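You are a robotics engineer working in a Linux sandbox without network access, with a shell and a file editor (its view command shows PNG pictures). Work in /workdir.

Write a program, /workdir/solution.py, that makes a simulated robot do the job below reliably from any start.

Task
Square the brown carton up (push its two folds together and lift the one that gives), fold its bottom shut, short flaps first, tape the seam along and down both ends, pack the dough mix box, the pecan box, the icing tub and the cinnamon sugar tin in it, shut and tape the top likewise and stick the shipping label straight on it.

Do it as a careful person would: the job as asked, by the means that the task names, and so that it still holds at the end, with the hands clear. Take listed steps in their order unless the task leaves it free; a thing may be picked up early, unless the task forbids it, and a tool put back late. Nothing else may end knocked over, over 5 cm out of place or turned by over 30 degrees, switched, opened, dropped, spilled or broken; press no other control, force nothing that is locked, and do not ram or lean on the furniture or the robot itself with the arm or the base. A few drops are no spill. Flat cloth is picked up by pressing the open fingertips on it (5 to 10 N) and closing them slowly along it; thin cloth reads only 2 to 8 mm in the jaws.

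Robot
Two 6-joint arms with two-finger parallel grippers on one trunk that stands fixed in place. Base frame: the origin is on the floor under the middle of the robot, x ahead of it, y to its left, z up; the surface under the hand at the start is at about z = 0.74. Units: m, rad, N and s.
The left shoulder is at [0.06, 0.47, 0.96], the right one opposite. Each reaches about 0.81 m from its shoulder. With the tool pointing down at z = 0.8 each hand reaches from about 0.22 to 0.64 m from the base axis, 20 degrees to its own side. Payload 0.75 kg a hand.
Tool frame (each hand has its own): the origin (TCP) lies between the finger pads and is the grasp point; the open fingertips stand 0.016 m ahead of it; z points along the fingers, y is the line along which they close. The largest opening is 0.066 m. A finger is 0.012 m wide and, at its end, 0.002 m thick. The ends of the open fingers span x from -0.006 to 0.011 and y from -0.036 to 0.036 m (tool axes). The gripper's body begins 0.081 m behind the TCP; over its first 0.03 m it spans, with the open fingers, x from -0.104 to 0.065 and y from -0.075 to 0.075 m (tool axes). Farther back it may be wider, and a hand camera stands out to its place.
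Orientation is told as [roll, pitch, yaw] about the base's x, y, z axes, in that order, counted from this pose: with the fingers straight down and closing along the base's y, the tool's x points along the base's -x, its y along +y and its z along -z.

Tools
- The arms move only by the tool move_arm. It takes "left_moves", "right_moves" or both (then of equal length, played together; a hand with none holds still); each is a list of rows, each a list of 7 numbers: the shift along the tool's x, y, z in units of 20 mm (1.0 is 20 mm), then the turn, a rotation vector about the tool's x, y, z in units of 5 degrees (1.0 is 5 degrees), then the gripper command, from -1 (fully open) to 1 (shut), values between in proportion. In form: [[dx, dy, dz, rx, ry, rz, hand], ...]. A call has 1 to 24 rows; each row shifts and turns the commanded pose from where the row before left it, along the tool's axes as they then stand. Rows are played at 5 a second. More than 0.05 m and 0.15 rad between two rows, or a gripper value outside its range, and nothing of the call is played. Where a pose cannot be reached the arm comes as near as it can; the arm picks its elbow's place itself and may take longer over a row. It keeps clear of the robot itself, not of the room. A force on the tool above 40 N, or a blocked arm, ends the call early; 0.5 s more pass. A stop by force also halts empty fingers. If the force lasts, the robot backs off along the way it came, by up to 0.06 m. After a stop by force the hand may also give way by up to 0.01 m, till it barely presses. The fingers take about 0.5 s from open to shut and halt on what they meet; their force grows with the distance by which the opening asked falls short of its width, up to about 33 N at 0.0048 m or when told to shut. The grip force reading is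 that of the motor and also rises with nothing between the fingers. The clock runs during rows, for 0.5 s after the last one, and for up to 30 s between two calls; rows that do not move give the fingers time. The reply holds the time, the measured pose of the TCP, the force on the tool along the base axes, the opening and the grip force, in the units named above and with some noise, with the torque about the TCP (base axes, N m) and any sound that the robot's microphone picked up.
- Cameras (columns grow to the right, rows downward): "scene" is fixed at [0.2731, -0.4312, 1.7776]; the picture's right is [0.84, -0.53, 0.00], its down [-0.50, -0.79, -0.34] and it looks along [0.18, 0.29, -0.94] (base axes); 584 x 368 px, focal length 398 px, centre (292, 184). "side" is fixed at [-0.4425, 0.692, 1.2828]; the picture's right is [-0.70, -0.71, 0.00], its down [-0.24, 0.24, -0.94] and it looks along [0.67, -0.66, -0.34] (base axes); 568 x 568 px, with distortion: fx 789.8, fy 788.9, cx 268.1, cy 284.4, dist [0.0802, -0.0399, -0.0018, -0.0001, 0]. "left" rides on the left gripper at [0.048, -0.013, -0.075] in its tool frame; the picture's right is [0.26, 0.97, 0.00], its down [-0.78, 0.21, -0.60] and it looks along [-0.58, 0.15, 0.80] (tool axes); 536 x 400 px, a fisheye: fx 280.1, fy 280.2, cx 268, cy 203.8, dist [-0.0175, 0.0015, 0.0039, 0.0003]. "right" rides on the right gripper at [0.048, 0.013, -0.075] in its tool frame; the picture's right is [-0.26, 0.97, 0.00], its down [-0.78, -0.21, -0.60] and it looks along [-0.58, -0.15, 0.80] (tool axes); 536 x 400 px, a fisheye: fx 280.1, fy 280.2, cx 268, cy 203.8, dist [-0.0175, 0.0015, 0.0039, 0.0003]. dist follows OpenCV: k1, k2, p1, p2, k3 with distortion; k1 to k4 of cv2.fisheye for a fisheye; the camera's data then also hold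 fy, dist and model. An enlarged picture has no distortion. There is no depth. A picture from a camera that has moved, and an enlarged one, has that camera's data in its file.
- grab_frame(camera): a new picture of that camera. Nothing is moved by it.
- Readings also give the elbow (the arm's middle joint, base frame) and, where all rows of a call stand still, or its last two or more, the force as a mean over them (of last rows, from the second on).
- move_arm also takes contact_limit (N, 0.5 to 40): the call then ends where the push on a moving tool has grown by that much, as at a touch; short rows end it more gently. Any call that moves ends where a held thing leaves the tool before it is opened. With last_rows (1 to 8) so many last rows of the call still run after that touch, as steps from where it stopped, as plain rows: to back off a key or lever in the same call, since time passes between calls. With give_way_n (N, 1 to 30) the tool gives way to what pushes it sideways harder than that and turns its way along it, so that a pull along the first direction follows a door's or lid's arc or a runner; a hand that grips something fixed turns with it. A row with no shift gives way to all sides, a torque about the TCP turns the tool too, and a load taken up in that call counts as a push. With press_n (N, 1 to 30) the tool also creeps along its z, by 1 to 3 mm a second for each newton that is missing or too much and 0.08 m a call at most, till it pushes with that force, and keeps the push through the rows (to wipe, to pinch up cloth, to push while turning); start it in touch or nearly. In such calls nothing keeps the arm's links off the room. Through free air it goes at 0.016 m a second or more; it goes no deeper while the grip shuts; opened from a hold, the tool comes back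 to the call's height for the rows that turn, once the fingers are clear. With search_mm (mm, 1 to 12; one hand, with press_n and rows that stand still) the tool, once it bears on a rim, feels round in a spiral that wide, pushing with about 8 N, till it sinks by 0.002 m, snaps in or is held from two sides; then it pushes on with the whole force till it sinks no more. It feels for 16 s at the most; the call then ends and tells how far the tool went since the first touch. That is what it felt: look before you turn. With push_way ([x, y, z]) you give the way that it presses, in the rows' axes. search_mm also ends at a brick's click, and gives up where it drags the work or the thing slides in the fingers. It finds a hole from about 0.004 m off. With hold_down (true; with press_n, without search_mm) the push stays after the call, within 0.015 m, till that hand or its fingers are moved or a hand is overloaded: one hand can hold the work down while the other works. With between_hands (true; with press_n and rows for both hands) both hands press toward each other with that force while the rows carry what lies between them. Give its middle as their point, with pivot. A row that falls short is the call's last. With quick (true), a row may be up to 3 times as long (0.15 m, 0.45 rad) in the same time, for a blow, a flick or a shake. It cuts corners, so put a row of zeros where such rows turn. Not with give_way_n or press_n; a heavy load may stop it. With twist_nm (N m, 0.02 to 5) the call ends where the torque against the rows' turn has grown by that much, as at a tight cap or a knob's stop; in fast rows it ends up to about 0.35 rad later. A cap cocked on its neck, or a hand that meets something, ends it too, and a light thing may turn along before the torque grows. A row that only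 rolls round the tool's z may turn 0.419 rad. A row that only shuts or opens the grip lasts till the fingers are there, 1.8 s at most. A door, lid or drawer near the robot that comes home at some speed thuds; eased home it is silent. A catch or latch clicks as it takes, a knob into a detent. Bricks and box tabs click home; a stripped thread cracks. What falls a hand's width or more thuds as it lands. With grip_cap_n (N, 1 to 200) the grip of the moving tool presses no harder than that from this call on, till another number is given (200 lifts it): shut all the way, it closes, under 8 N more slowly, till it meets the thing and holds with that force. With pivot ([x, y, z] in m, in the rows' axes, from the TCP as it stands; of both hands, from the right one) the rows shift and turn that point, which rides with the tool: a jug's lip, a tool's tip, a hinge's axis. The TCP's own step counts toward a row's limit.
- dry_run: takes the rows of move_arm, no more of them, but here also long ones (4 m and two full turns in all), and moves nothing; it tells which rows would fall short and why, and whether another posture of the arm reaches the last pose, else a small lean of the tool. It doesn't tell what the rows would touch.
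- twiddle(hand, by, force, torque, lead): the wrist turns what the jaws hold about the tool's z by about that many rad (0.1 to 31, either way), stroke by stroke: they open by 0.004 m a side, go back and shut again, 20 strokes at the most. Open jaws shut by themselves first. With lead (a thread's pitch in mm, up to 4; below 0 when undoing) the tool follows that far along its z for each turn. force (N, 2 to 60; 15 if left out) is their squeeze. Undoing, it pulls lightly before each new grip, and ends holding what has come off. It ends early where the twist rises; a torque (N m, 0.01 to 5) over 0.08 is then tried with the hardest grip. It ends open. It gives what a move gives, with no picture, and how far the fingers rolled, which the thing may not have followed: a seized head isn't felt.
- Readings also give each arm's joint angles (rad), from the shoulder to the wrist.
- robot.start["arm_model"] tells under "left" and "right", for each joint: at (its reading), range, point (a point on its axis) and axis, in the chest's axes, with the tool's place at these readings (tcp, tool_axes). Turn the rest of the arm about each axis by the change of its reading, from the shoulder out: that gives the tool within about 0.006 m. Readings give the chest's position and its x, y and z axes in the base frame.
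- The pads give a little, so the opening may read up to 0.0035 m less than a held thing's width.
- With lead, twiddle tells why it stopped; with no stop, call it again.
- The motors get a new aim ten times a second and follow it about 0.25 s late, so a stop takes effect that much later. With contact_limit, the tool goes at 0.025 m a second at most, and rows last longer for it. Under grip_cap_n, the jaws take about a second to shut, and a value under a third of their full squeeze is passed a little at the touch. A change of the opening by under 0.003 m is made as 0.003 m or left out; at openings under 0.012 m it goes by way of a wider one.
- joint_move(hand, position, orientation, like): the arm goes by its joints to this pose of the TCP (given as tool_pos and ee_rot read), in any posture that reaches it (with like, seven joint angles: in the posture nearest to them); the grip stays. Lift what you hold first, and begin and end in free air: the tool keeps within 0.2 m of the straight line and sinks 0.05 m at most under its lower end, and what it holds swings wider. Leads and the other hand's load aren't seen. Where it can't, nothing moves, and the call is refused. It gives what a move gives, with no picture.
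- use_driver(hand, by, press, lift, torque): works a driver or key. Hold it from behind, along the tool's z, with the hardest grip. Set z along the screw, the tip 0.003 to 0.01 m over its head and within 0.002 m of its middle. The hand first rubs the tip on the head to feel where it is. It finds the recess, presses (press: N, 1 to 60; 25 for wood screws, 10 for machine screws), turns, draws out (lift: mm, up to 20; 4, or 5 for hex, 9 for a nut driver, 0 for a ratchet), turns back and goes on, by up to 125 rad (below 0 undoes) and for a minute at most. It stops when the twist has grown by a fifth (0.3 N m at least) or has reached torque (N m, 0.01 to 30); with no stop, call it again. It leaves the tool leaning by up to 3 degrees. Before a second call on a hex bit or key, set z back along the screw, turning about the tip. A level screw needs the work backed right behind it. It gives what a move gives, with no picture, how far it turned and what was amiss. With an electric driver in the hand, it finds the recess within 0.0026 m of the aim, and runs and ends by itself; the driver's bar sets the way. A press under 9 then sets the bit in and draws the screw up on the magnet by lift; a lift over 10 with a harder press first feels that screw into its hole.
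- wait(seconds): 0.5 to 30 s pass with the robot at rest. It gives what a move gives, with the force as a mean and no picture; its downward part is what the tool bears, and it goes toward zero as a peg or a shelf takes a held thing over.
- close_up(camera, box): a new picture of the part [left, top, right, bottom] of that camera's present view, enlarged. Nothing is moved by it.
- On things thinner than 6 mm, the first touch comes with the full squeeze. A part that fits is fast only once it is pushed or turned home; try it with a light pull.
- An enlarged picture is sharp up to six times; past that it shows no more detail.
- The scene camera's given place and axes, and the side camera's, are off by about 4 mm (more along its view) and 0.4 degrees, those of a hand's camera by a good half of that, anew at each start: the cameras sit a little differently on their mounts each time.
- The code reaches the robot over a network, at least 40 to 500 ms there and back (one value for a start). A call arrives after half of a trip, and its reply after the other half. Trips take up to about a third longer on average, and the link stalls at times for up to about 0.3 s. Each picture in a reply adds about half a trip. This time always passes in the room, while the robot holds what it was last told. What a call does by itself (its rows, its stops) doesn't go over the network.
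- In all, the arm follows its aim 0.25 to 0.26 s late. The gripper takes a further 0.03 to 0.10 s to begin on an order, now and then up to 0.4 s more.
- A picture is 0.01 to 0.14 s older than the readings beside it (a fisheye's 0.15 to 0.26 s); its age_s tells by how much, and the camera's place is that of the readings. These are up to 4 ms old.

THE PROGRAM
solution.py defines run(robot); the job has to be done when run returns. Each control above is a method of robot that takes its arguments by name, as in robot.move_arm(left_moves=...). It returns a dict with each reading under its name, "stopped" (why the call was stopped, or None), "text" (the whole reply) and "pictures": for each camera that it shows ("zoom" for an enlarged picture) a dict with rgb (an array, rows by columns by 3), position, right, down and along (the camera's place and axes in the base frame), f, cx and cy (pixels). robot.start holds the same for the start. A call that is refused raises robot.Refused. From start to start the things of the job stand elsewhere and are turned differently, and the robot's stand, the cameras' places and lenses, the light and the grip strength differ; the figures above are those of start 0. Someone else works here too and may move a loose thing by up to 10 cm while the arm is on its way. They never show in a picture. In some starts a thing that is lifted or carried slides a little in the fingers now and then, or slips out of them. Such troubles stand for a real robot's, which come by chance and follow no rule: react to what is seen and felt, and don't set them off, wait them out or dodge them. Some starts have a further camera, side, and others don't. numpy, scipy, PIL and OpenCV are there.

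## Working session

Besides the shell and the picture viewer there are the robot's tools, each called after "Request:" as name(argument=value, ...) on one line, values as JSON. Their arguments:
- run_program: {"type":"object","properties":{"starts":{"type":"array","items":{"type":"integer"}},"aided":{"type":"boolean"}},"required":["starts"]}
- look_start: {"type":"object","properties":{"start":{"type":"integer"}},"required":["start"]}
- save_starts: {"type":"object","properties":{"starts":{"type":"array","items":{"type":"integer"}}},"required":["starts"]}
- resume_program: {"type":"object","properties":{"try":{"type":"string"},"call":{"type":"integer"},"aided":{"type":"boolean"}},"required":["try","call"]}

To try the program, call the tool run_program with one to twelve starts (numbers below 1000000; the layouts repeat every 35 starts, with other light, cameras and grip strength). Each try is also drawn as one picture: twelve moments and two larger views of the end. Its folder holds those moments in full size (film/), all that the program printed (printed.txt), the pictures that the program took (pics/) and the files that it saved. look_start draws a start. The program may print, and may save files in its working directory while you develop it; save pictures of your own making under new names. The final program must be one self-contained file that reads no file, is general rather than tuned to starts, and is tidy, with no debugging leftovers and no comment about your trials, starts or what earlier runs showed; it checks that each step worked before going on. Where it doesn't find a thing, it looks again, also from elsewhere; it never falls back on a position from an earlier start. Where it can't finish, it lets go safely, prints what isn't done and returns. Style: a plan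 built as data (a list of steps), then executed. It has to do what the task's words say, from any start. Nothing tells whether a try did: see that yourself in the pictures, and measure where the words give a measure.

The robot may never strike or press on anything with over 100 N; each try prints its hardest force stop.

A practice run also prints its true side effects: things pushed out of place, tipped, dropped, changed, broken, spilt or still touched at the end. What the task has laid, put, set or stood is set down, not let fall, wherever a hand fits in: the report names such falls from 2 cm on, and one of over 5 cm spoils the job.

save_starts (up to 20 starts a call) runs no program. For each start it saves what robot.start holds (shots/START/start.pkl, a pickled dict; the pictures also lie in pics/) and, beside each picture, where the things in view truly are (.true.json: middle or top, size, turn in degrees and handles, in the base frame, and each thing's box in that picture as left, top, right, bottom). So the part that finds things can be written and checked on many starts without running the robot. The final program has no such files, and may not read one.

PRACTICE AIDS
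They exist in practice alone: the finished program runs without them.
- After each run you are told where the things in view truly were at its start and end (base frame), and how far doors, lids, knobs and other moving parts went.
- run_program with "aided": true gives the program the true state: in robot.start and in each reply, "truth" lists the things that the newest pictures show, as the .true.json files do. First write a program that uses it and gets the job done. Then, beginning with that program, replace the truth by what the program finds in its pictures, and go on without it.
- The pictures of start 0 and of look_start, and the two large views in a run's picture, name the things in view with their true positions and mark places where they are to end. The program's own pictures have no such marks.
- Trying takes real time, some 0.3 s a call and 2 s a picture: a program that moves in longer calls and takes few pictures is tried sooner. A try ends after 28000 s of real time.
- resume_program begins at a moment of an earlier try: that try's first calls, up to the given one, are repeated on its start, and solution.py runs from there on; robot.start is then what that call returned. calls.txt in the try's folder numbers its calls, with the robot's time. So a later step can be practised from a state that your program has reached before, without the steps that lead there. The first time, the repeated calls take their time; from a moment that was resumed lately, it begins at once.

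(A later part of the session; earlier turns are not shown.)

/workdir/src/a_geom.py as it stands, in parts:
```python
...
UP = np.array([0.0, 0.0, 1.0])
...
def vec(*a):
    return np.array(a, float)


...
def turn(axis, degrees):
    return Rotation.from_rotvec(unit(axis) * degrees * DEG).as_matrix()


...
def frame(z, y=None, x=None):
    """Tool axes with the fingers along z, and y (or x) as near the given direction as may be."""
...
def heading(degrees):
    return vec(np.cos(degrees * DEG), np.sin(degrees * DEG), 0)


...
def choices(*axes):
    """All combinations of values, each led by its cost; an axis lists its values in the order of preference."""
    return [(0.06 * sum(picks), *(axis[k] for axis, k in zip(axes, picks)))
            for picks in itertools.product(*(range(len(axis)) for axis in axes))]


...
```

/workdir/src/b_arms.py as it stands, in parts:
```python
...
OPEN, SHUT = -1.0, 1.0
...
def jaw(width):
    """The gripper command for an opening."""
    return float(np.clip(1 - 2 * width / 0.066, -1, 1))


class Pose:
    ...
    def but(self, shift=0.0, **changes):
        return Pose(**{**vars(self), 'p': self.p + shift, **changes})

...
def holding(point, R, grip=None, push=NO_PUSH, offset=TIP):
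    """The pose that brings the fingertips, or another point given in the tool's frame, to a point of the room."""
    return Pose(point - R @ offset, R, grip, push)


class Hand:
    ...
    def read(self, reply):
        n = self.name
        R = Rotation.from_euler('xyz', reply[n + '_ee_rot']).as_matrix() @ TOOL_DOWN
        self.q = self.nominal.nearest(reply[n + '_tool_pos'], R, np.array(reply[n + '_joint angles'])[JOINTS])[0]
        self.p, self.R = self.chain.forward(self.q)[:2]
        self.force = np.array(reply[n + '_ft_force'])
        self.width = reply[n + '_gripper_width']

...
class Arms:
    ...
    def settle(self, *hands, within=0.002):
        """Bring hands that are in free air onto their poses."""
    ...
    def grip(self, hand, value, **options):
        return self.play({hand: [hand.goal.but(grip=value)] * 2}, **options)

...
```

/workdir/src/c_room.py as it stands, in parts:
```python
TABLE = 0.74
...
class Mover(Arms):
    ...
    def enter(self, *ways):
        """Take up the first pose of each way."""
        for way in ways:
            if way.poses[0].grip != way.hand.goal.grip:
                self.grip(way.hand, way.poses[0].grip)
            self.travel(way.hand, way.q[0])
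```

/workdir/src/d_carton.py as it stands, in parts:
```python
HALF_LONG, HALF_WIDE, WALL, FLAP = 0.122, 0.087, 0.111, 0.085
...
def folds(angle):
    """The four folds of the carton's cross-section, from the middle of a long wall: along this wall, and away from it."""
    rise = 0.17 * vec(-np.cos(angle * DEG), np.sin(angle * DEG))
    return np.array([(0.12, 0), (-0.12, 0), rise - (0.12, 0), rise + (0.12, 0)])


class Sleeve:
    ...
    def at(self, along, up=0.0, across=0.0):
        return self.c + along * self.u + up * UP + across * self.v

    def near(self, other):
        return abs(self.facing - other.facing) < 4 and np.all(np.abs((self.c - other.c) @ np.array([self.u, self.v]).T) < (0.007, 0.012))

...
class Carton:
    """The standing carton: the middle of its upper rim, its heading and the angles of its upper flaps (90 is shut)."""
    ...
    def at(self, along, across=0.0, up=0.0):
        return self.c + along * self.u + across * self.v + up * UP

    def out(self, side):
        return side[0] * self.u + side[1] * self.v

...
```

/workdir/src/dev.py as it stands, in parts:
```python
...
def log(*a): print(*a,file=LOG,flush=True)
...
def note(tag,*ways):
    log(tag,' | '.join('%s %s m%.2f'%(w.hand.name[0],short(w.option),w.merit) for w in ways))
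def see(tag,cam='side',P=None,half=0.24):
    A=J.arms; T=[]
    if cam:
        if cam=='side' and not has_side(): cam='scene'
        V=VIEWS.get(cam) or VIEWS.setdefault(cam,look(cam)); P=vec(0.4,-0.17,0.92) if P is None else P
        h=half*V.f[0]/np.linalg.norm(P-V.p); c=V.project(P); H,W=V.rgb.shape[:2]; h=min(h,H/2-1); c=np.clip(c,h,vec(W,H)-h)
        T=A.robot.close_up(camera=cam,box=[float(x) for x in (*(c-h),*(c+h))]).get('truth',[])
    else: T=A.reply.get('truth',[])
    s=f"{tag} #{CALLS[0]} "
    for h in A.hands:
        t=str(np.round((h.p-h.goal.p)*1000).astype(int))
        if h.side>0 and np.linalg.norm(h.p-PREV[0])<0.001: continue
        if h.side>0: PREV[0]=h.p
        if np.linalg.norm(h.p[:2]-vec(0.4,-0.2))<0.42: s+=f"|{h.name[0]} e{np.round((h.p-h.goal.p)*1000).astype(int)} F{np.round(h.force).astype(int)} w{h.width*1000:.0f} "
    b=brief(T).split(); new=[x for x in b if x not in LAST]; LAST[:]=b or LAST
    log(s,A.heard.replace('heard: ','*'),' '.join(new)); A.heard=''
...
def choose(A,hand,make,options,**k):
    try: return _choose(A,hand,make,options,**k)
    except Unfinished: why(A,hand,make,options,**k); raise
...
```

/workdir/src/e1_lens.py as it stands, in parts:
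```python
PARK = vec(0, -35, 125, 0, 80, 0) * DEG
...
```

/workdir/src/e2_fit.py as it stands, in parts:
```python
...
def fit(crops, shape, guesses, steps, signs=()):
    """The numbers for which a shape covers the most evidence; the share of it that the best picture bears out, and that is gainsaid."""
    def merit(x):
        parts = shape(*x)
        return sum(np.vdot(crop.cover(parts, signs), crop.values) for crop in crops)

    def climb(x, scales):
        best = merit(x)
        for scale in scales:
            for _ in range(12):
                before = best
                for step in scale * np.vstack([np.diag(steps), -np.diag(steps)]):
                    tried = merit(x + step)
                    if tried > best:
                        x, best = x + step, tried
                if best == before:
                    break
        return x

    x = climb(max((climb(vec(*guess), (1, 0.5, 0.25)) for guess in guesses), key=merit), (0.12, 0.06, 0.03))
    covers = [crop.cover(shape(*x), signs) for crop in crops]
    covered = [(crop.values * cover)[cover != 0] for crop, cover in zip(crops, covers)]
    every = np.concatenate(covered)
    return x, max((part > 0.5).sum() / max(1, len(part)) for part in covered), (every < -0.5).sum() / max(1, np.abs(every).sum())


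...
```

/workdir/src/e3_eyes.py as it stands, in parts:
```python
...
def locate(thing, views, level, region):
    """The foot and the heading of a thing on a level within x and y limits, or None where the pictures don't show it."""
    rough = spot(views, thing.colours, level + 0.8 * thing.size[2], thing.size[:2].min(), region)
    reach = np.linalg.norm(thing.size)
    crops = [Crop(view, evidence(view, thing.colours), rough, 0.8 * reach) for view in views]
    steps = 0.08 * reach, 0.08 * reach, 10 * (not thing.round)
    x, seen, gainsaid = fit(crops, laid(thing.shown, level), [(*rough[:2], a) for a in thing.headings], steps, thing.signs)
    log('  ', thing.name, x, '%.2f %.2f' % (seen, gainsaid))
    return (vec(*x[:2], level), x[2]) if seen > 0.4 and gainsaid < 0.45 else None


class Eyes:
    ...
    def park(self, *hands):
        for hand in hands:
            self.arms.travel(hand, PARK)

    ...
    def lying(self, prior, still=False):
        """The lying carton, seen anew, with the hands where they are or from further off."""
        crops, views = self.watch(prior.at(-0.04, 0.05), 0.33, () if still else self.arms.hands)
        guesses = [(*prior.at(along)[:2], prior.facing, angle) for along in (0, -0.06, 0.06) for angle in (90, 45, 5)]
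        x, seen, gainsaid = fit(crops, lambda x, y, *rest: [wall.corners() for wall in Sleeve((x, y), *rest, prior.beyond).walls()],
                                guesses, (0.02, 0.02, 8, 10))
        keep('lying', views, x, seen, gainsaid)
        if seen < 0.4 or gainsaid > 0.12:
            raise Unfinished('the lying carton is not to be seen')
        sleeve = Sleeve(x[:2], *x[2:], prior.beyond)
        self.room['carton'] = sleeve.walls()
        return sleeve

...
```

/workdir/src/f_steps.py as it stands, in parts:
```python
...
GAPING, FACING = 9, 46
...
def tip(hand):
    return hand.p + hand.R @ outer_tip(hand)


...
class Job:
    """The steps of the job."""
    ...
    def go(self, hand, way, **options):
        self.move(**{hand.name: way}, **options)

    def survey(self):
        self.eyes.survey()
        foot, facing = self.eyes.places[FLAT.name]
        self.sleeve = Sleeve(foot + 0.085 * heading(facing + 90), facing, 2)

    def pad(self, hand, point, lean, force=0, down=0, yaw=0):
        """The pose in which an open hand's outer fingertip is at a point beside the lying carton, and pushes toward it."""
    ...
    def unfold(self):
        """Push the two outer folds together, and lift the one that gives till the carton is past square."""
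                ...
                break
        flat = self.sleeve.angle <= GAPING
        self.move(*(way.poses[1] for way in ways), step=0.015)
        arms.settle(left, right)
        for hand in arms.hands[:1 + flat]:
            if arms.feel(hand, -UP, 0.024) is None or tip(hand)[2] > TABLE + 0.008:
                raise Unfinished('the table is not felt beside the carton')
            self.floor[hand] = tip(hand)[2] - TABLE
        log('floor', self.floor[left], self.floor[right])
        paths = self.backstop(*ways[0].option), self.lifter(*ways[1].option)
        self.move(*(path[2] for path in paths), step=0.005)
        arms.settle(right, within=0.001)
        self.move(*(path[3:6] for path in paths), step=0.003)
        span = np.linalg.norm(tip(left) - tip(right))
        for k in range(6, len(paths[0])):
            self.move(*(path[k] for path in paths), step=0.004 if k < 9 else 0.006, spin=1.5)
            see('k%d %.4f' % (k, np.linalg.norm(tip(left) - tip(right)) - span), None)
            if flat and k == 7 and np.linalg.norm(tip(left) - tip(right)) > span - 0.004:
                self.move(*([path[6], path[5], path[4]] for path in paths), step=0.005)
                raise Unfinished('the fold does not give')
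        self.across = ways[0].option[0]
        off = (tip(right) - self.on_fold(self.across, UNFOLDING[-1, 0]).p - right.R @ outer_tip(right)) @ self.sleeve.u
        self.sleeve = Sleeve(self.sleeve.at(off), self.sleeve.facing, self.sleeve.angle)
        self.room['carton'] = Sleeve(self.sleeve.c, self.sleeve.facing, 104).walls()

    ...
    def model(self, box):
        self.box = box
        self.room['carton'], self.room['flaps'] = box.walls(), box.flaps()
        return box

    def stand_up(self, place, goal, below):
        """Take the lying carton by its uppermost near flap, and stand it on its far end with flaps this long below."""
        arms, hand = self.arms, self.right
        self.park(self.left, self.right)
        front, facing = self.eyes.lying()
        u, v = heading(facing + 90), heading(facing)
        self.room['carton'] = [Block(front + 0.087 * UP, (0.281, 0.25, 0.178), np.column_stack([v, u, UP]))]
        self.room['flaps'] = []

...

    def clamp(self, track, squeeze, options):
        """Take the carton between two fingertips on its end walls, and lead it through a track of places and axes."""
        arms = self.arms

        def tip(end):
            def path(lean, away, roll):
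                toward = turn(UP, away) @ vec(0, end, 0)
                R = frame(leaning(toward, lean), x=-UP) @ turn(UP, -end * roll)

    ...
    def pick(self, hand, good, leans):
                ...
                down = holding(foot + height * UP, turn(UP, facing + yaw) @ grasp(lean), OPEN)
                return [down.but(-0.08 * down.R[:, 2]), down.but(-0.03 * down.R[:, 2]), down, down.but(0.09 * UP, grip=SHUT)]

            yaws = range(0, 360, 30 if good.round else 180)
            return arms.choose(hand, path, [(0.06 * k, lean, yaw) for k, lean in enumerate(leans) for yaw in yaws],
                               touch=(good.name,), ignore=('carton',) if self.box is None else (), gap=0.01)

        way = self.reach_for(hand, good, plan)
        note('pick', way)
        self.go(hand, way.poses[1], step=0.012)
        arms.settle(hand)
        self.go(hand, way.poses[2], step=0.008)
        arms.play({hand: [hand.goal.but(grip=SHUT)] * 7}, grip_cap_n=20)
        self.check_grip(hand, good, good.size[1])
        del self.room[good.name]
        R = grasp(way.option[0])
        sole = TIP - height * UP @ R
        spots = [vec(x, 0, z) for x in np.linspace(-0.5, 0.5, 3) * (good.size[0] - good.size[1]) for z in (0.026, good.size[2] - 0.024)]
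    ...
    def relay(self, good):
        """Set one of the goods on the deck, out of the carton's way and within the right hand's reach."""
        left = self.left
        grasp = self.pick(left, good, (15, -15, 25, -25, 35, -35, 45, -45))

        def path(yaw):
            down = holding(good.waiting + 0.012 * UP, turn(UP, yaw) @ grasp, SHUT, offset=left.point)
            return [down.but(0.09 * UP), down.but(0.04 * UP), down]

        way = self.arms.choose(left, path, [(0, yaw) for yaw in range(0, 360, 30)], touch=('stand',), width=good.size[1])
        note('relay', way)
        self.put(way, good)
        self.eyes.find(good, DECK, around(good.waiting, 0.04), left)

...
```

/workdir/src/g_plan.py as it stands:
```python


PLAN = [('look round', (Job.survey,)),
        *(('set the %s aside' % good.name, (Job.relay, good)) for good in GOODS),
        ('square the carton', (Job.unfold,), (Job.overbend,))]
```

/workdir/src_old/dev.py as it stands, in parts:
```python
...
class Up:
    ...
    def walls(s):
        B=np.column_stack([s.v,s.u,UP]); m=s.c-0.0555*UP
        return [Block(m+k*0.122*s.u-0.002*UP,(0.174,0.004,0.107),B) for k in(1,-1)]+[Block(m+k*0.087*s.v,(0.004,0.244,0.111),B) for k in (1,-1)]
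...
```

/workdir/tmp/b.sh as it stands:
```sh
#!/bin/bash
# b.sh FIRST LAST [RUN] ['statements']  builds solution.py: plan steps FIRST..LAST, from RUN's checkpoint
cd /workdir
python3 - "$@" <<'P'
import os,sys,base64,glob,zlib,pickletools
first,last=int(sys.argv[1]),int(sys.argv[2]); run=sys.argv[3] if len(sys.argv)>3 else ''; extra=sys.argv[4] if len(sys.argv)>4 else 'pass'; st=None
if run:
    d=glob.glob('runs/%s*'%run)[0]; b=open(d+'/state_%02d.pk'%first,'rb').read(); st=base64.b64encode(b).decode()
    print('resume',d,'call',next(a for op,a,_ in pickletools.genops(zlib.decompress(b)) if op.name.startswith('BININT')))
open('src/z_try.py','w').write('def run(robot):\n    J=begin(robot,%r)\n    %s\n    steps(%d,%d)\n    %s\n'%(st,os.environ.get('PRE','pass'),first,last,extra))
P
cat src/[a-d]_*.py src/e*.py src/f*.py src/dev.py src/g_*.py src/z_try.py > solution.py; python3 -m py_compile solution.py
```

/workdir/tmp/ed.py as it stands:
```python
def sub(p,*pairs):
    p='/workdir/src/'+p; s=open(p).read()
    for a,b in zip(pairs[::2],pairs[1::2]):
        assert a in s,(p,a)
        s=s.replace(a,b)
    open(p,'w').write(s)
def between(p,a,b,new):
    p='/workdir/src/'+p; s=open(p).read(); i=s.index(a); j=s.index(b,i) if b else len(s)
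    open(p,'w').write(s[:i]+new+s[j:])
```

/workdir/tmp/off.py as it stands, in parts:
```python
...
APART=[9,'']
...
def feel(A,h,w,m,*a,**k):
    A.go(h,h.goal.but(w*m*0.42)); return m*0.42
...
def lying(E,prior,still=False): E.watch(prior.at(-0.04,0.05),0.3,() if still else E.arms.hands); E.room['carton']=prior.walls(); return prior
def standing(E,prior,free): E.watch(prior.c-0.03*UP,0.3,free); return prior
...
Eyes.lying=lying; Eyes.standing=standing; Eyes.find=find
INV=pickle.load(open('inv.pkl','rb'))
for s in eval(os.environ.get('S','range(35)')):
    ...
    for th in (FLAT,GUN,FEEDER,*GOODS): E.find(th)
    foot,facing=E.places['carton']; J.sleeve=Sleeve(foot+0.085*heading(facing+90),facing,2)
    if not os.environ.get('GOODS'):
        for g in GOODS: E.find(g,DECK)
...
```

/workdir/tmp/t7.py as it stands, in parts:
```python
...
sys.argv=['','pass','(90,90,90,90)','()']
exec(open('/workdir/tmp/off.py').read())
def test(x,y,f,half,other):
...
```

```bash
cd /workdir && cat > tmp/e.py <<'E'
exec(open('/workdir/tmp/ed.py').read())
sub('e2_fit.py','''    """The numbers for which a shape covers the most evidence; the share of it that the best picture bears out, and that is gainsaid."""''',
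'''    """The numbers for which a shape covers the most evidence, and three shares that tell how well it does.

    These are what the best picture bears out, what all of them gainsay, and the evidence that the shape leaves out.
    """''',
'''    return x, max((part > 0.5).sum() / max(1, len(part)) for part in covered), (every < -0.5).sum() / max(1, np.abs(every).sum())
''','''    return (x, max((part > 0.5).sum() / max(1, len(part)) for part in covered), (every < -0.5).sum() / max(1, np.abs(every).sum()),
            1 - (every > 0.5).sum() / max(1, sum((crop.values > 0.5).sum() for crop in crops)))
''')
sub('e3_eyes.py','x, seen, gainsaid = fit(crops, laid','x, seen, gainsaid, _ = fit(crops, laid','x, seen, gainsaid = fit(','x, seen, gainsaid, missed = fit(',"x, seen, gainsaid)\n        if seen < 0.4 or gainsaid > 0.12:","x, seen, gainsaid, missed)\n        if seen < 0.4 or gainsaid > 0.12 or missed > 0.3:",
"    log('  ', thing.name, x, '%.2f %.2f' % (seen, gainsaid))\n","    if seen < 0.6 or gainsaid > 0.25: log('  ', thing.name, x, '%.2f %.2f' % (seen, gainsaid))\n")
between('f_steps.py','    def stand_up(','    def clamp(','''    def stand_up(self, facing):
        """Take the lying carton by its uppermost near flap, and stand it on its far end with a given heading."""
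        arms, hand, sleeve = self.arms, self.right, self.sleeve
        goal = Carton((*self.place, TABLE + WALL + sleeve.beyond), facing)
        self.room['flaps'] = []

        def path(skew, side, aside, first, last):
            def pose(point, pitch, swung, grip):
                R = turn(UP, swung) @ turn(u, pitch) @ frame(turn(UP, skew) @ v, y=-side * UP)
                return holding(point, R, grip)

            u, v, (along, up) = sleeve.u, sleeve.v, folds(sleeve.angle)[2:].mean(0)
            edge, end = sleeve.at(along + aside, up + 0.004, -0.098), goal.at(aside, 0.087)
            poses = [pose(edge - 0.06 * v + 0.09 * UP, first, 0, OPEN), pose(edge - 0.055 * v + 0.02 * UP, first, 0, OPEN),
                     pose(edge, first, 0, OPEN), pose(edge + 0.004 * v + 0.02 * UP, first, 0, SHUT)]
            for part, back, height, tilt, pitch, swung in (
                    (0.15, 0, 0.235, 0.3, 42, 0), (0.3, 0, 0.26, 0.6, 60, 0), (0.45, 0, 0.265, 0.8, 80, 0.1),
                    (0.8, 0.05, 0.235, 1, last + 6, 0.7), (1, 0.03, 0.21, 1, last + 3, 1), (1, 0.005, 0.19, 1, last, 1)):
                point = vec(*(edge + (end - edge) * part)[:2], TABLE + height + tilt * sleeve.beyond) - back * goal.v
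                poses.append(pose(point, pitch, swung * (facing - sleeve.facing), SHUT))
            clear = poses[-1].but(0.02 * UP, grip=jaw(0.04))
            return poses + [clear, clear.but(0.03 * UP - 0.07 * goal.v)]

        for _ in range(3):
            way = arms.choose(hand, path, choices((15, 25, 5, -10, 35), (1, -1), (-0.01, -0.04, 0.03), (25, 35), (91, 87, 83, 79)),
                              ignore=('carton',))
            note('T1', way)
            arms.enter(way)
            planned, sleeve = sleeve, self.eyes.lying(sleeve, still=True)
            if sleeve.near(planned):
                break
        arms.settle(hand, within=0.003)
        self.go(hand, way.poses[1:3], step=0.015)
        self.go(hand, way.poses[3], step=0.005)
        arms.grip(hand, SHUT)
        see('pinch', None)
        self.go(hand, way.poses[4:-2], step=0.012, spin=4)
        see('carried')
        arms.feel(hand, -UP, 0.05)
        arms.grip(hand, jaw(0.04))
        self.go(hand, way.poses[-2:], step=0.015)
        self.model(goal)
        self.model(self.eyes.standing(goal, arms.hands))

''')
sub('f_steps.py',"facing + 90), facing, 2)\n","facing + 90), facing, 2)\n        self.place = max(0.39, self.sleeve.c[0] - 0.08), -0.175\n")
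sub('g_plan.py',"(Job.overbend,))]","(Job.overbend,)),\n        ('stand it bottom up', (Job.stand_up, FACING))]")
sub('dev.py',"if np.linalg.norm(h.p[:2]-vec(0.4,-0.2))<0.42: s+=f\"|{h.name[0]} e{np.round((h.p-h.goal.p)*1000).astype(int)} F{np.round(h.force).astype(int)} w{h.width*1000:.0f} \"","if np.abs(h.q-PARK).max()>0.1: s+=f\"|{h.name[0]} e{np.round((h.p-h.goal.p)*1000).astype(int)} F{np.round(h.force).astype(int)} w{h.width*1000:.1f} \"")
sub('f_steps.py',"        log('floor', self.floor[left], self.floor[right])\n","","            see('k%d %.4f' % (k, np.linalg.norm(tip(left) - tip(right)) - span), None)\n","            if k in (7, 10): see('k%d %.4f' % (k, np.linalg.norm(tip(left) - tip(right)) - span), None)\n","        note('pick', way)\n","","        note('relay', way)\n","")
s=open('/workdir/tmp/off.py').read()
s=s.replace("facing,2)\n","facing,2); J.place=max(0.39,J.sleeve.c[0]-0.08),-0.175\n")
s=s.replace("INV=pickle","def squared():\n    J.unfold(); J.sleeve.angle=92; J.park(*J.arms.hands); J.room['carton']=J.sleeve.walls(); OUT.clear(); APART[:]=9,''\nINV=pickle")
open('/workdir/tmp/off.py','w').write(s)
E
python3 tmp/e.py && tmp/b.sh 0 6 && W=100 python3 tmp/off.py 'squared(); J.stand_up(46)' 2>&1 | sed 's/|.*//' | paste - - - 
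```

```text
0 T1 (15,1,-0.01,35,83)1.8 	1 T1 (15,1,-0.01,25,83)1.8 	2 T1 (15,1,-0.01,35,83)1.8 
3 T1 (15,1,-0.01,25,83)1.9 	4 T1 (15,1,-0.01,35,83)1.8 	5 T1 (15,1,-0.01,25,79)1.7 
6 T1 (15,1,-0.01,25,83)1.8 	7 T1 (5,1,0.03,25,79)1.3 	8 T1 (15,1,-0.01,25,83)1.9 
9 T1 (15,1,-0.01,35,83)1.8 	10 T1 (15,1,-0.01,25,83)1.9 	11 T1 (15,1,-0.01,35,83)1.8 
12 T1 (15,1,-0.01,25,83)1.8 	13 T1 (-10,1,-0.01,25,87)1.7 	14 T1 (-10,1,-0.01,25,87)1.7 
15 T1 (15,1,-0.01,35,83)1.8 	16 T1 (15,1,-0.01,35,83)1.8 	17 T1 (15,1,-0.01,25,83)1.9 
18 T1 (15,1,-0.01,35,83)1.8 	19 T1 (15,1,-0.01,25,79)1.8 	20 T1 (15,1,-0.01,35,83)1.8 
21 T1 (15,1,-0.01,25,83)1.8 	22 T1 (-10,1,-0.01,35,87)1.7 	23 T1 (15,1,-0.01,25,83)1.8 
24 T1 (15,1,-0.04,35,83)1.7 	25 T1 (15,1,-0.01,25,83)1.8 	26 T1 (15,1,-0.01,25,83)1.9 
27 T1 (15,1,0.03,25,79)1.6 	28 T1 (15,1,-0.01,25,83)1.8 	29 T1 (15,1,-0.01,25,83)1.9 
30 T1 (-10,1,-0.01,35,79)1.6 	31 T1 (25,-1,0.03,35,79)1.5 	32 T1 (15,1,-0.01,25,83)1.8 
33 T1 (15,1,-0.01,25,83)1.9 	34 T1 (-10,1,-0.01,25,87)1.7 	
```

Request:
run_program(starts=[10,13,31,18,22,12], aided=true)

```text
start 10: the program ran to its end; ended at 409 s after 256 calls; force stops 0; side effects: kit mix is still touched; kit pecans is still touched; kit icing is still touched; kit sugar is still touched; picture: runs/098_start10/film.png
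truly, at the start (base frame, m): dough mix box middle [0.293, 0.089, 0.779], turned 82.0 degrees; brown carton inside top [0.414, -0.166, 0.828], turned -126.0 degrees; pecan box middle [0.402, 0.164, 0.771], turned 82.0 degrees; icing tub middle [0.376, 0.047, 0.774], turned 79.0 degrees; cinnamon sugar tin middle [0.315, 0.201, 0.78], turned 79.0 degrees; shipping label middle [0.545, 0.036, 0.815], turned -91.0 degrees; brown carton front bottom flap middle [0.375, -0.137, 0.742], turned to 0.0 degrees (shut 90.0, open 0.0); brown carton back bottom flap middle [0.274, -0.274, 0.752], turned to 0.0 degrees (shut 90.0, open 0.0); brown carton left bottom flap middle [0.398, -0.111, 0.749], turned to 0.0 degrees (shut 90.0, open 0.0); packing board middle [0.346, 0.122, 0.742], turned 79.0 degrees; brown carton right bottom flap middle [0.257, -0.305, 0.745], turned to -0.0 degrees (shut 90.0, open 0.0); brown carton back wall middle [0.354, -0.332, 0.752], turned to 178.0 degrees (shut 90.0, open 0.0); brown carton left wall middle [0.475, -0.167, 0.749], turned to 2.0 degrees (shut 90.0, open 0.0); brown carton right wall middle [0.334, -0.361, 0.745], turned to 2.0 degrees (shut 90.0, open 0.0); brown carton left top flap middle [0.552, -0.223, 0.749], turned to 0.0 degrees (shut 90.0, open 0.0); brown carton front top flap middle [0.534, -0.253, 0.742], turned to 0.0 degrees (shut 90.0, open 0.0)
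truly, at the end (base frame, m): dough mix box middle [0.09, -0.061, 0.867], turned 61.0 degrees; brown carton inside top [0.414, -0.166, 0.828], turned -126.0 degrees; pecan box middle [-0.04, 0.059, 0.859], turned 1.0 degrees; icing tub middle [0.087, 0.062, 0.862], turned 79.0 degrees; cinnamon sugar tin middle [-0.039, -0.056, 0.868], turned 18.0 degrees; shipping label middle [0.545, 0.036, 0.815], turned -91.0 degrees; brown carton right wall middle [0.334, -0.361, 0.745], turned to 2.0 degrees (shut 90.0, open 0.0); brown carton back wall middle [0.354, -0.332, 0.752], turned to 178.0 degrees (shut 90.0, open 0.0); brown carton right bottom flap middle [0.257, -0.305, 0.745], turned to -0.0 degrees (shut 90.0, open 0.0); brown carton right top flap middle [0.41, -0.417, 0.745], turned to -0.0 degrees (shut 90.0, open 0.0); brown carton back bottom flap middle [0.274, -0.274, 0.752], turned to 0.0 degrees (shut 90.0, open 0.0); brown carton left bottom flap middle [0.398, -0.111, 0.749], turned to 0.0 degrees (shut 90.0, open 0.0); brown carton back top flap middle [0.434, -0.391, 0.752], turned to 0.0 degrees (shut 90.0, open 0.0); brown carton front bottom flap middle [0.375, -0.137, 0.742], turned to 0.0 degrees (shut 90.0, open 0.0); packing board middle [0.346, 0.122, 0.742], turned 79.0 degrees; red tape gun middle [0.433, -0.665, 0.769], turned 28.0 degrees
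truly, parts that move: brown carton front bottom flap turns from 90 (shut) to 0 (open) degrees: 0 at the start, 0 to 0 on the way, 0 at the end; brown carton back bottom flap turns from 90 (shut) to 0 (open) degrees: 0 at the start, 0 to 0 on the way, 0 at the end; brown carton left bottom flap turns from 90 (shut) to 0 (open) degrees: 0 at the start, 0 to 0 on the way, 0 at the end; brown carton right bottom flap turns from 90 (shut) to 0 (open) degrees: -0 at the start, -0 to -0 on the way, -0 at the end; brown carton back wall turns from 90 (shut) to 0 (open) degrees: 178 at the start, 178 to 178 on the way, 178 at the end; brown carton left wall turns from 90 (shut) to 0 (open) degrees: 2 at the start, 2 to 2 on the way, 2 at the end; brown carton right wall turns from 90 (shut) to 0 (open) degrees: 2 at the start, 2 to 2 on the way, 2 at the end; brown carton left top flap turns from 90 (shut) to 0 (open) degrees: 0 at the start, 0 to 0 on the way, 0 at the end

start 13: the program ran to its end; ended at 363 s after 266 calls; force stops 0; side effects: kit mix is still touched; kit pecans is still touched; kit icing is still touched; kit sugar is still touched; picture: runs/098_start13/film.png
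truly, at the start (base frame, m): brown carton middle [0.442, -0.15, 0.742], turned -77.0 degrees; dough mix box middle [0.39, 0.265, 0.779], turned 5.0 degrees; brown carton inside top [0.394, -0.161, 0.828], turned -77.0 degrees; pecan box middle [0.489, 0.177, 0.771], turned 5.0 degrees; icing tub middle [0.369, 0.174, 0.774], turned 2.0 degrees; cinnamon sugar tin middle [0.505, 0.27, 0.78], turned 2.0 degrees; shipping label middle [0.599, 0.118, 0.815], turned -87.0 degrees; packing board middle [0.435, 0.221, 0.742], turned 2.0 degrees; brown carton left bottom flap middle [0.342, -0.138, 0.749], turned to 0.0 degrees (shut 90.0, open 0.0); brown carton front bottom flap middle [0.346, -0.173, 0.742], turned to 0.0 degrees (shut 90.0, open 0.0); brown carton left wall middle [0.434, -0.116, 0.749], turned to 2.0 degrees (shut 90.0, open 0.0); label feeder middle [0.625, 0.119, 0.777], turned -87.0 degrees; brown carton back bottom flap middle [0.385, -0.338, 0.752], turned to 0.0 degrees (shut 90.0, open 0.0); brown carton left top flap middle [0.526, -0.094, 0.749], turned to 0.0 degrees (shut 90.0, open 0.0); brown carton front top flap middle [0.538, -0.127, 0.742], turned to 0.0 degrees (shut 90.0, open 0.0); brown carton back wall middle [0.481, -0.315, 0.752], turned to 178.0 degrees (shut 90.0, open 0.0)
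truly, at the end (base frame, m): brown carton middle [0.442, -0.15, 0.742], turned -77.0 degrees; dough mix box middle [0.089, -0.057, 0.867], turned -60.0 degrees; brown carton inside top [0.394, -0.161, 0.828], turned -77.0 degrees; pecan box middle [-0.042, 0.062, 0.859], turned -90.0 degrees; icing tub middle [0.087, 0.061, 0.862], turned -58.0 degrees; cinnamon sugar tin middle [-0.043, -0.058, 0.868], turned -118.0 degrees; shipping label middle [0.599, 0.118, 0.815], turned -87.0 degrees; brown carton left bottom flap middle [0.342, -0.138, 0.749], turned to 0.0 degrees (shut 90.0, open 0.0); brown carton front bottom flap middle [0.346, -0.173, 0.742], turned to 0.0 degrees (shut 90.0, open 0.0); brown carton left wall middle [0.434, -0.116, 0.749], turned to 2.0 degrees (shut 90.0, open 0.0); brown carton left top flap middle [0.526, -0.094, 0.749], turned to 0.0 degrees (shut 90.0, open 0.0); brown carton back bottom flap middle [0.385, -0.338, 0.752], turned to 0.0 degrees (shut 90.0, open 0.0); brown carton front top flap middle [0.538, -0.127, 0.742], turned to 0.0 degrees (shut 90.0, open 0.0); red tape gun middle [0.508, -0.526, 0.769], turned 27.0 degrees; brown carton back wall middle [0.481, -0.315, 0.752], turned to 178.0 degrees (shut 90.0, open 0.0); brown carton right bottom flap middle [0.397, -0.371, 0.745], turned to -0.0 degrees (shut 90.0, open 0.0)
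truly, parts that move: brown carton left bottom flap turns from 90 (shut) to 0 (open) degrees: 0 at the start, 0 to 0 on the way, 0 at the end; brown carton front bottom flap turns from 90 (shut) to 0 (open) degrees: 0 at the start, 0 to 0 on the way, 0 at the end; brown carton left wall turns from 90 (shut) to 0 (open) degrees: 2 at the start, 2 to 2 on the way, 2 at the end; brown carton back bottom flap turns from 90 (shut) to 0 (open) degrees: 0 at the start, 0 to 0 on the way, 0 at the end; brown carton left top flap turns from 90 (shut) to 0 (open) degrees: 0 at the start, 0 to 0 on the way, 0 at the end; brown carton front top flap turns from 90 (shut) to 0 (open) degrees: 0 at the start, 0 to 0 on the way, 0 at the end; brown carton back wall turns from 90 (shut) to 0 (open) degrees: 178 at the start, 178 to 178 on the way, 178 at the end; brown carton right bottom flap turns from 90 (shut) to 0 (open) degrees: -0 at the start, -0 to -0 on the way, -0 at the end

start 31: the program ran to its end; ended at 236 s after 177 calls; force stops 0; side effects: kit mix is still touched; picture: runs/098_start31/film.png
truly, at the start (base frame, m): brown carton middle [0.495, -0.218, 0.742], turned -68.0 degrees; dough mix box middle [0.374, 0.091, 0.779], turned 109.0 degrees; brown carton inside top [0.449, -0.236, 0.828], turned -68.0 degrees; pecan box middle [0.436, 0.208, 0.771], turned 109.0 degrees; icing tub middle [0.468, 0.092, 0.774], turned 106.0 degrees; cinnamon sugar tin middle [0.342, 0.201, 0.78], turned 106.0 degrees; shipping label middle [0.581, 0.023, 0.815], turned -86.0 degrees; brown carton left bottom flap middle [0.394, -0.22, 0.749], turned to 0.0 degrees (shut 90.0, open 0.0); packing board middle [0.406, 0.145, 0.742], turned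 106.0 degrees; brown carton front bottom flap middle [0.403, -0.254, 0.742], turned to 0.0 degrees (shut 90.0, open 0.0); brown carton left wall middle [0.482, -0.185, 0.749], turned to 2.0 degrees (shut 90.0, open 0.0); brown carton left top flap middle [0.57, -0.15, 0.749], turned to 0.0 degrees (shut 90.0, open 0.0); brown carton back bottom flap middle [0.466, -0.412, 0.752], turned to 0.0 degrees (shut 90.0, open 0.0); brown carton front top flap middle [0.587, -0.181, 0.742], turned to 0.0 degrees (shut 90.0, open 0.0); label feeder middle [0.607, 0.025, 0.777], turned -86.0 degrees; brown carton back wall middle [0.558, -0.375, 0.752], turned to 178.0 degrees (shut 90.0, open 0.0)
truly, at the end (base frame, m): brown carton middle [0.495, -0.218, 0.742], turned -68.0 degrees; dough mix box middle [0.082, -0.062, 0.867], turned 60.0 degrees; brown carton inside top [0.449, -0.236, 0.828], turned -68.0 degrees; pecan box middle [0.436, 0.208, 0.771], turned 109.0 degrees; icing tub middle [0.468, 0.092, 0.774], turned 106.0 degrees; cinnamon sugar tin middle [0.342, 0.201, 0.78], turned 106.0 degrees; shipping label middle [0.581, 0.023, 0.815], turned -86.0 degrees; packing board middle [0.406, 0.145, 0.742], turned 106.0 degrees; brown carton left bottom flap middle [0.394, -0.22, 0.749], turned to 0.0 degrees (shut 90.0, open 0.0); brown carton left wall middle [0.482, -0.185, 0.749], turned to 2.0 degrees (shut 90.0, open 0.0); brown carton front bottom flap middle [0.403, -0.254, 0.742], turned to 0.0 degrees (shut 90.0, open 0.0); label feeder middle [0.607, 0.025, 0.777], turned -86.0 degrees; brown carton left top flap middle [0.57, -0.15, 0.749], turned to 0.0 degrees (shut 90.0, open 0.0)
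truly, parts that move: brown carton left bottom flap turns from 90 (shut) to 0 (open) degrees: 0 at the start, 0 to 0 on the way, 0 at the end; brown carton front bottom flap turns from 90 (shut) to 0 (open) degrees: 0 at the start, 0 to 0 on the way, 0 at the end; brown carton left wall turns from 90 (shut) to 0 (open) degrees: 2 at the start, 2 to 2 on the way, 2 at the end; brown carton left top flap turns from 90 (shut) to 0 (open) degrees: 0 at the start, 0 to 0 on the way, 0 at the end; brown carton back bottom flap turns from 90 (shut) to 0 (open) degrees: 0 at the start, 0 to 0 on the way, 0 at the end; brown carton front top flap turns from 90 (shut) to 0 (open) degrees: 0 at the start, 0 to 0 on the way, 0 at the end; brown carton back wall turns from 90 (shut) to 0 (open) degrees: 178 at the start, 178 to 178 on the way, 178 at the end; brown carton right bottom flap turns from 90 (shut) to 0 (open) degrees: -0 at the start, -0 to -0 on the way, -0 at the end

start 18: the program ran to its end; ended at 309 s after 265 calls; force stops 0; side effects: kit mix is still touched; kit pecans is still touched; kit icing is still touched; kit sugar is still touched; picture: runs/098_start18/film.png
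truly, at the start (base frame, m): brown carton middle [0.449, -0.265, 0.742], turned -95.0 degrees; dough mix box middle [0.433, 0.041, 0.779], turned -176.0 degrees; brown carton inside top [0.4, -0.261, 0.828], turned -95.0 degrees; pecan box middle [0.336, 0.131, 0.771], turned -176.0 degrees; icing tub middle [0.456, 0.131, 0.774], turned -179.0 degrees; cinnamon sugar tin middle [0.318, 0.039, 0.78], turned -179.0 degrees; shipping label middle [0.575, 0.002, 0.815], turned -116.0 degrees; brown carton back wall middle [0.436, -0.435, 0.752], turned to 178.0 degrees (shut 90.0, open 0.0); packing board middle [0.389, 0.086, 0.742], turned -179.0 degrees; brown carton right wall middle [0.433, -0.47, 0.745], turned to 2.0 degrees (shut 90.0, open 0.0); brown carton back bottom flap middle [0.337, -0.427, 0.752], turned to 0.0 degrees (shut 90.0, open 0.0); brown carton back top flap middle [0.534, -0.442, 0.752], turned to 0.0 degrees (shut 90.0, open 0.0); brown carton right bottom flap middle [0.338, -0.462, 0.745], turned to -0.0 degrees (shut 90.0, open 0.0); brown carton right top flap middle [0.528, -0.477, 0.745], turned to -0.0 degrees (shut 90.0, open 0.0); brown carton left wall middle [0.452, -0.23, 0.749], turned to 2.0 degrees (shut 90.0, open 0.0); brown carton front bottom flap middle [0.351, -0.258, 0.742], turned to 0.0 degrees (shut 90.0, open 0.0)
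truly, at the end (base frame, m): brown carton middle [0.449, -0.265, 0.742], turned -95.0 degrees; dough mix box middle [0.093, -0.06, 0.867], turned 121.0 degrees; brown carton inside top [0.4, -0.261, 0.828], turned -95.0 degrees; pecan box middle [-0.041, 0.06, 0.859], turned 90.0 degrees; icing tub middle [0.091, 0.059, 0.862], turned 121.0 degrees; cinnamon sugar tin middle [-0.042, -0.061, 0.868], turned 121.0 degrees; shipping label middle [0.575, 0.002, 0.815], turned -116.0 degrees; brown carton left bottom flap middle [0.357, -0.223, 0.749], turned to 0.0 degrees (shut 90.0, open 0.0); brown carton front bottom flap middle [0.351, -0.258, 0.742], turned to 0.0 degrees (shut 90.0, open 0.0); brown carton left wall middle [0.452, -0.23, 0.749], turned to 2.0 degrees (shut 90.0, open 0.0); brown carton back bottom flap middle [0.337, -0.427, 0.752], turned to 0.0 degrees (shut 90.0, open 0.0); brown carton left top flap middle [0.547, -0.238, 0.749], turned to 0.0 degrees (shut 90.0, open 0.0); brown carton front top flap middle [0.548, -0.273, 0.742], turned to 0.0 degrees (shut 90.0, open 0.0); packing board middle [0.389, 0.086, 0.742], turned -179.0 degrees; brown carton back wall middle [0.436, -0.435, 0.752], turned to 178.0 degrees (shut 90.0, open 0.0); brown carton right bottom flap middle [0.338, -0.462, 0.745], turned to -0.0 degrees (shut 90.0, open 0.0)
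truly, parts that move: brown carton back wall turns from 90 (shut) to 0 (open) degrees: 178 at the start, 178 to 178 on the way, 178 at the end; brown carton right wall turns from 90 (shut) to 0 (open) degrees: 2 at the start, 2 to 2 on the way, 2 at the end; brown carton back bottom flap turns from 90 (shut) to 0 (open) degrees: 0 at the start, 0 to 0 on the way, 0 at the end; brown carton back top flap turns from 90 (shut) to 0 (open) degrees: 0 at the start, 0 to 0 on the way, 0 at the end; brown carton right bottom flap turns from 90 (shut) to 0 (open) degrees: -0 at the start, -0 to -0 on the way, -0 at the end; brown carton right top flap turns from 90 (shut) to 0 (open) degrees: -0 at the start, -0 to -0 on the way, -0 at the end; brown carton left wall turns from 90 (shut) to 0 (open) degrees: 2 at the start, 2 to 2 on the way, 2 at the end; brown carton front bottom flap turns from 90 (shut) to 0 (open) degrees: 0 at the start, 0 to 0 on the way, 0 at the end

start 22: the program ran to its end; ended at 242 s after 193 calls; force stops 0; side effects: kit mix is still touched; picture: runs/098_start22/film.png
truly, at the start (base frame, m): brown carton middle [0.421, -0.211, 0.742], turned -68.0 degrees; dough mix box middle [0.326, 0.149, 0.779], turned 75.0 degrees; brown carton inside top [0.375, -0.23, 0.828], turned -68.0 degrees; pecan box middle [0.443, 0.211, 0.771], turned 75.0 degrees; icing tub middle [0.404, 0.098, 0.774], turned 72.0 degrees; cinnamon sugar tin middle [0.362, 0.259, 0.78], turned 72.0 degrees; shipping label middle [0.582, 0.085, 0.815], turned -124.0 degrees; brown carton left bottom flap middle [0.319, -0.215, 0.749], turned to 0.0 degrees (shut 90.0, open 0.0); brown carton left wall middle [0.407, -0.178, 0.749],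 turned to 2.0 degrees (shut 90.0, open 0.0); brown carton front bottom flap middle [0.329, -0.249, 0.742], turned to 0.0 degrees (shut 90.0, open 0.0); packing board middle [0.383, 0.176, 0.742], turned 72.0 degrees; brown carton left top flap middle [0.495, -0.142, 0.749], turned to 0.0 degrees (shut 90.0, open 0.0); brown carton front top flap middle [0.512, -0.173, 0.742], turned to 0.0 degrees (shut 90.0, open 0.0); brown carton back bottom flap middle [0.394, -0.406, 0.752], turned to 0.0 degrees (shut 90.0, open 0.0); brown carton back wall middle [0.486, -0.368, 0.752], turned to 178.0 degrees (shut 90.0, open 0.0); brown carton right bottom flap middle [0.411, -0.437, 0.745], turned to -0.0 degrees (shut 90.0, open 0.0)
truly, at the end (base frame, m): brown carton middle [0.421, -0.211, 0.742], turned -68.0 degrees; dough mix box middle [0.094, -0.06, 0.867], turned 59.0 degrees; brown carton inside top [0.375, -0.23, 0.828], turned -68.0 degrees; pecan box middle [0.443, 0.211, 0.771], turned 75.0 degrees; icing tub middle [0.404, 0.098, 0.774], turned 72.0 degrees; cinnamon sugar tin middle [0.362, 0.259, 0.78], turned 72.0 degrees; shipping label middle [0.582, 0.085, 0.815], turned -124.0 degrees; packing board middle [0.383, 0.176, 0.742], turned 72.0 degrees; brown carton left bottom flap middle [0.319, -0.215, 0.749], turned to 0.0 degrees (shut 90.0, open 0.0); brown carton left wall middle [0.407, -0.178, 0.749], turned to 2.0 degrees (shut 90.0, open 0.0); brown carton front bottom flap middle [0.329, -0.249, 0.742], turned to 0.0 degrees (shut 90.0, open 0.0); brown carton left top flap middle [0.495, -0.142, 0.749], turned to 0.0 degrees (shut 90.0, open 0.0); brown carton front top flap middle [0.512, -0.173, 0.742], turned to 0.0 degrees (shut 90.0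, open 0.0); label feeder middle [0.603, 0.071, 0.777], turned -124.0 degrees; brown carton back bottom flap middle [0.394, -0.406, 0.752], turned to 0.0 degrees (shut 90.0, open 0.0); brown carton right bottom flap middle [0.411, -0.437, 0.745], turned to -0.0 degrees (shut 90.0, open 0.0)
truly, parts that move: brown carton left bottom flap turns from 90 (shut) to 0 (open) degrees: 0 at the start, 0 to 0 on the way, 0 at the end; brown carton left wall turns from 90 (shut) to 0 (open) degrees: 2 at the start, 2 to 2 on the way, 2 at the end; brown carton front bottom flap turns from 90 (shut) to 0 (open) degrees: 0 at the start, 0 to 0 on the way, 0 at the end; brown carton left top flap turns from 90 (shut) to 0 (open) degrees: 0 at the start, 0 to 0 on the way, 0 at the end; brown carton front top flap turns from 90 (shut) to 0 (open) degrees: 0 at the start, 0 to 0 on the way, 0 at the end; brown carton back bottom flap turns from 90 (shut) to 0 (open) degrees: 0 at the start, 0 to 0 on the way, 0 at the end; brown carton back wall turns from 90 (shut) to 0 (open) degrees: 178 at the start, 178 to 178 on the way, 178 at the end; brown carton right bottom flap turns from 90 (shut) to 0 (open) degrees: -0 at the start, -0 to -0 on the way, -0 at the end

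start 12: the program ran to its end; ended at 430 s after 275 calls; force stops 0; side effects: kit mix is still touched; kit pecans is still touched; kit icing is still touched; kit sugar is still touched; picture: runs/098_start12/film.png
truly, at the start (base frame, m): brown carton middle [0.453, -0.168, 0.742], turned -105.0 degrees; dough mix box middle [0.394, 0.144, 0.779], turned -91.0 degrees; brown carton inside top [0.405, -0.155, 0.828], turned -105.0 degrees; pecan box middle [0.296, 0.055, 0.771], turned -91.0 degrees; icing tub middle [0.306, 0.175, 0.774], turned -94.0 degrees; cinnamon sugar tin middle [0.386, 0.029, 0.78], turned -94.0 degrees; shipping label middle [0.51, 0.106, 0.815], turned -75.0 degrees; packing board middle [0.345, 0.104, 0.742], turned -94.0 degrees; brown carton front bottom flap middle [0.358, -0.143, 0.742], turned to 0.0 degrees (shut 90.0, open 0.0); brown carton back bottom flap middle [0.315, -0.307, 0.752], turned to 0.0 degrees (shut 90.0, open 0.0); brown carton left bottom flap middle [0.37, -0.11, 0.749], turned to 0.0 degrees (shut 90.0, open 0.0); brown carton back wall middle [0.41, -0.332, 0.752], turned to 178.0 degrees (shut 90.0, open 0.0); brown carton left wall middle [0.462, -0.134, 0.749], turned to 2.0 degrees (shut 90.0, open 0.0); label feeder middle [0.535, 0.113, 0.777], turned -75.0 degrees; brown carton front top flap middle [0.549, -0.193, 0.742], turned to 0.0 degrees (shut 90.0, open 0.0); brown carton back top flap middle [0.506, -0.357, 0.752], turned to 0.0 degrees (shut 90.0, open 0.0)
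truly, at the end (base frame, m): brown carton middle [0.453, -0.168, 0.742], turned -105.0 degrees; dough mix box middle [0.095, -0.062, 0.867], turned -150.0 degrees; brown carton inside top [0.405, -0.155, 0.828], turned -105.0 degrees; pecan box middle [-0.036, 0.06, 0.859], turned -151.0 degrees; icing tub middle [0.093, 0.059, 0.862], turned -154.0 degrees; cinnamon sugar tin middle [-0.033, -0.062, 0.868], turned 172.0 degrees; shipping label middle [0.51, 0.106, 0.815], turned -75.0 degrees; brown carton left bottom flap middle [0.37, -0.11, 0.749], turned to 0.0 degrees (shut 90.0, open 0.0); brown carton front bottom flap middle [0.358, -0.143, 0.742], turned to 0.0 degrees (shut 90.0, open 0.0); brown carton left wall middle [0.462, -0.134, 0.749], turned to 2.0 degrees (shut 90.0, open 0.0); brown carton back bottom flap middle [0.315, -0.307, 0.752], turned to 0.0 degrees (shut 90.0, open 0.0); brown carton right bottom flap middle [0.309, -0.342, 0.745], turned to -0.0 degrees (shut 90.0, open 0.0); brown carton back wall middle [0.41, -0.332, 0.752], turned to 178.0 degrees (shut 90.0, open 0.0); red tape gun middle [0.463, -0.613, 0.769], turned 21.0 degrees; packing board middle [0.345, 0.104, 0.742], turned -94.0 degrees; brown carton left top flap middle [0.554, -0.158, 0.749], turned to 0.0 degrees (shut 90.0, open 0.0)
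truly, parts that move: brown carton front bottom flap turns from 90 (shut) to 0 (open) degrees: 0 at the start, 0 to 0 on the way, 0 at the end; brown carton back bottom flap turns from 90 (shut) to 0 (open) degrees: 0 at the start, 0 to 0 on the way, 0 at the end; brown carton left bottom flap turns from 90 (shut) to 0 (open) degrees: 0 at the start, 0 to 0 on the way, 0 at the end; brown carton back wall turns from 90 (shut) to 0 (open) degrees: 178 at the start, 178 to 178 on the way, 178 at the end; brown carton left wall turns from 90 (shut) to 0 (open) degrees: 2 at the start, 2 to 2 on the way, 2 at the end; brown carton front top flap turns from 90 (shut) to 0 (open) degrees: 0 at the start, 0 to 0 on the way, 0 at the end; brown carton back top flap turns from 90 (shut) to 0 (open) degrees: 0 at the start, 0 to 0 on the way, 0 at the end; brown carton left top flap turns from 90 (shut) to 0 (open) degrees: 0 at the start, 0 to 0 on the way, 0 at the end
```

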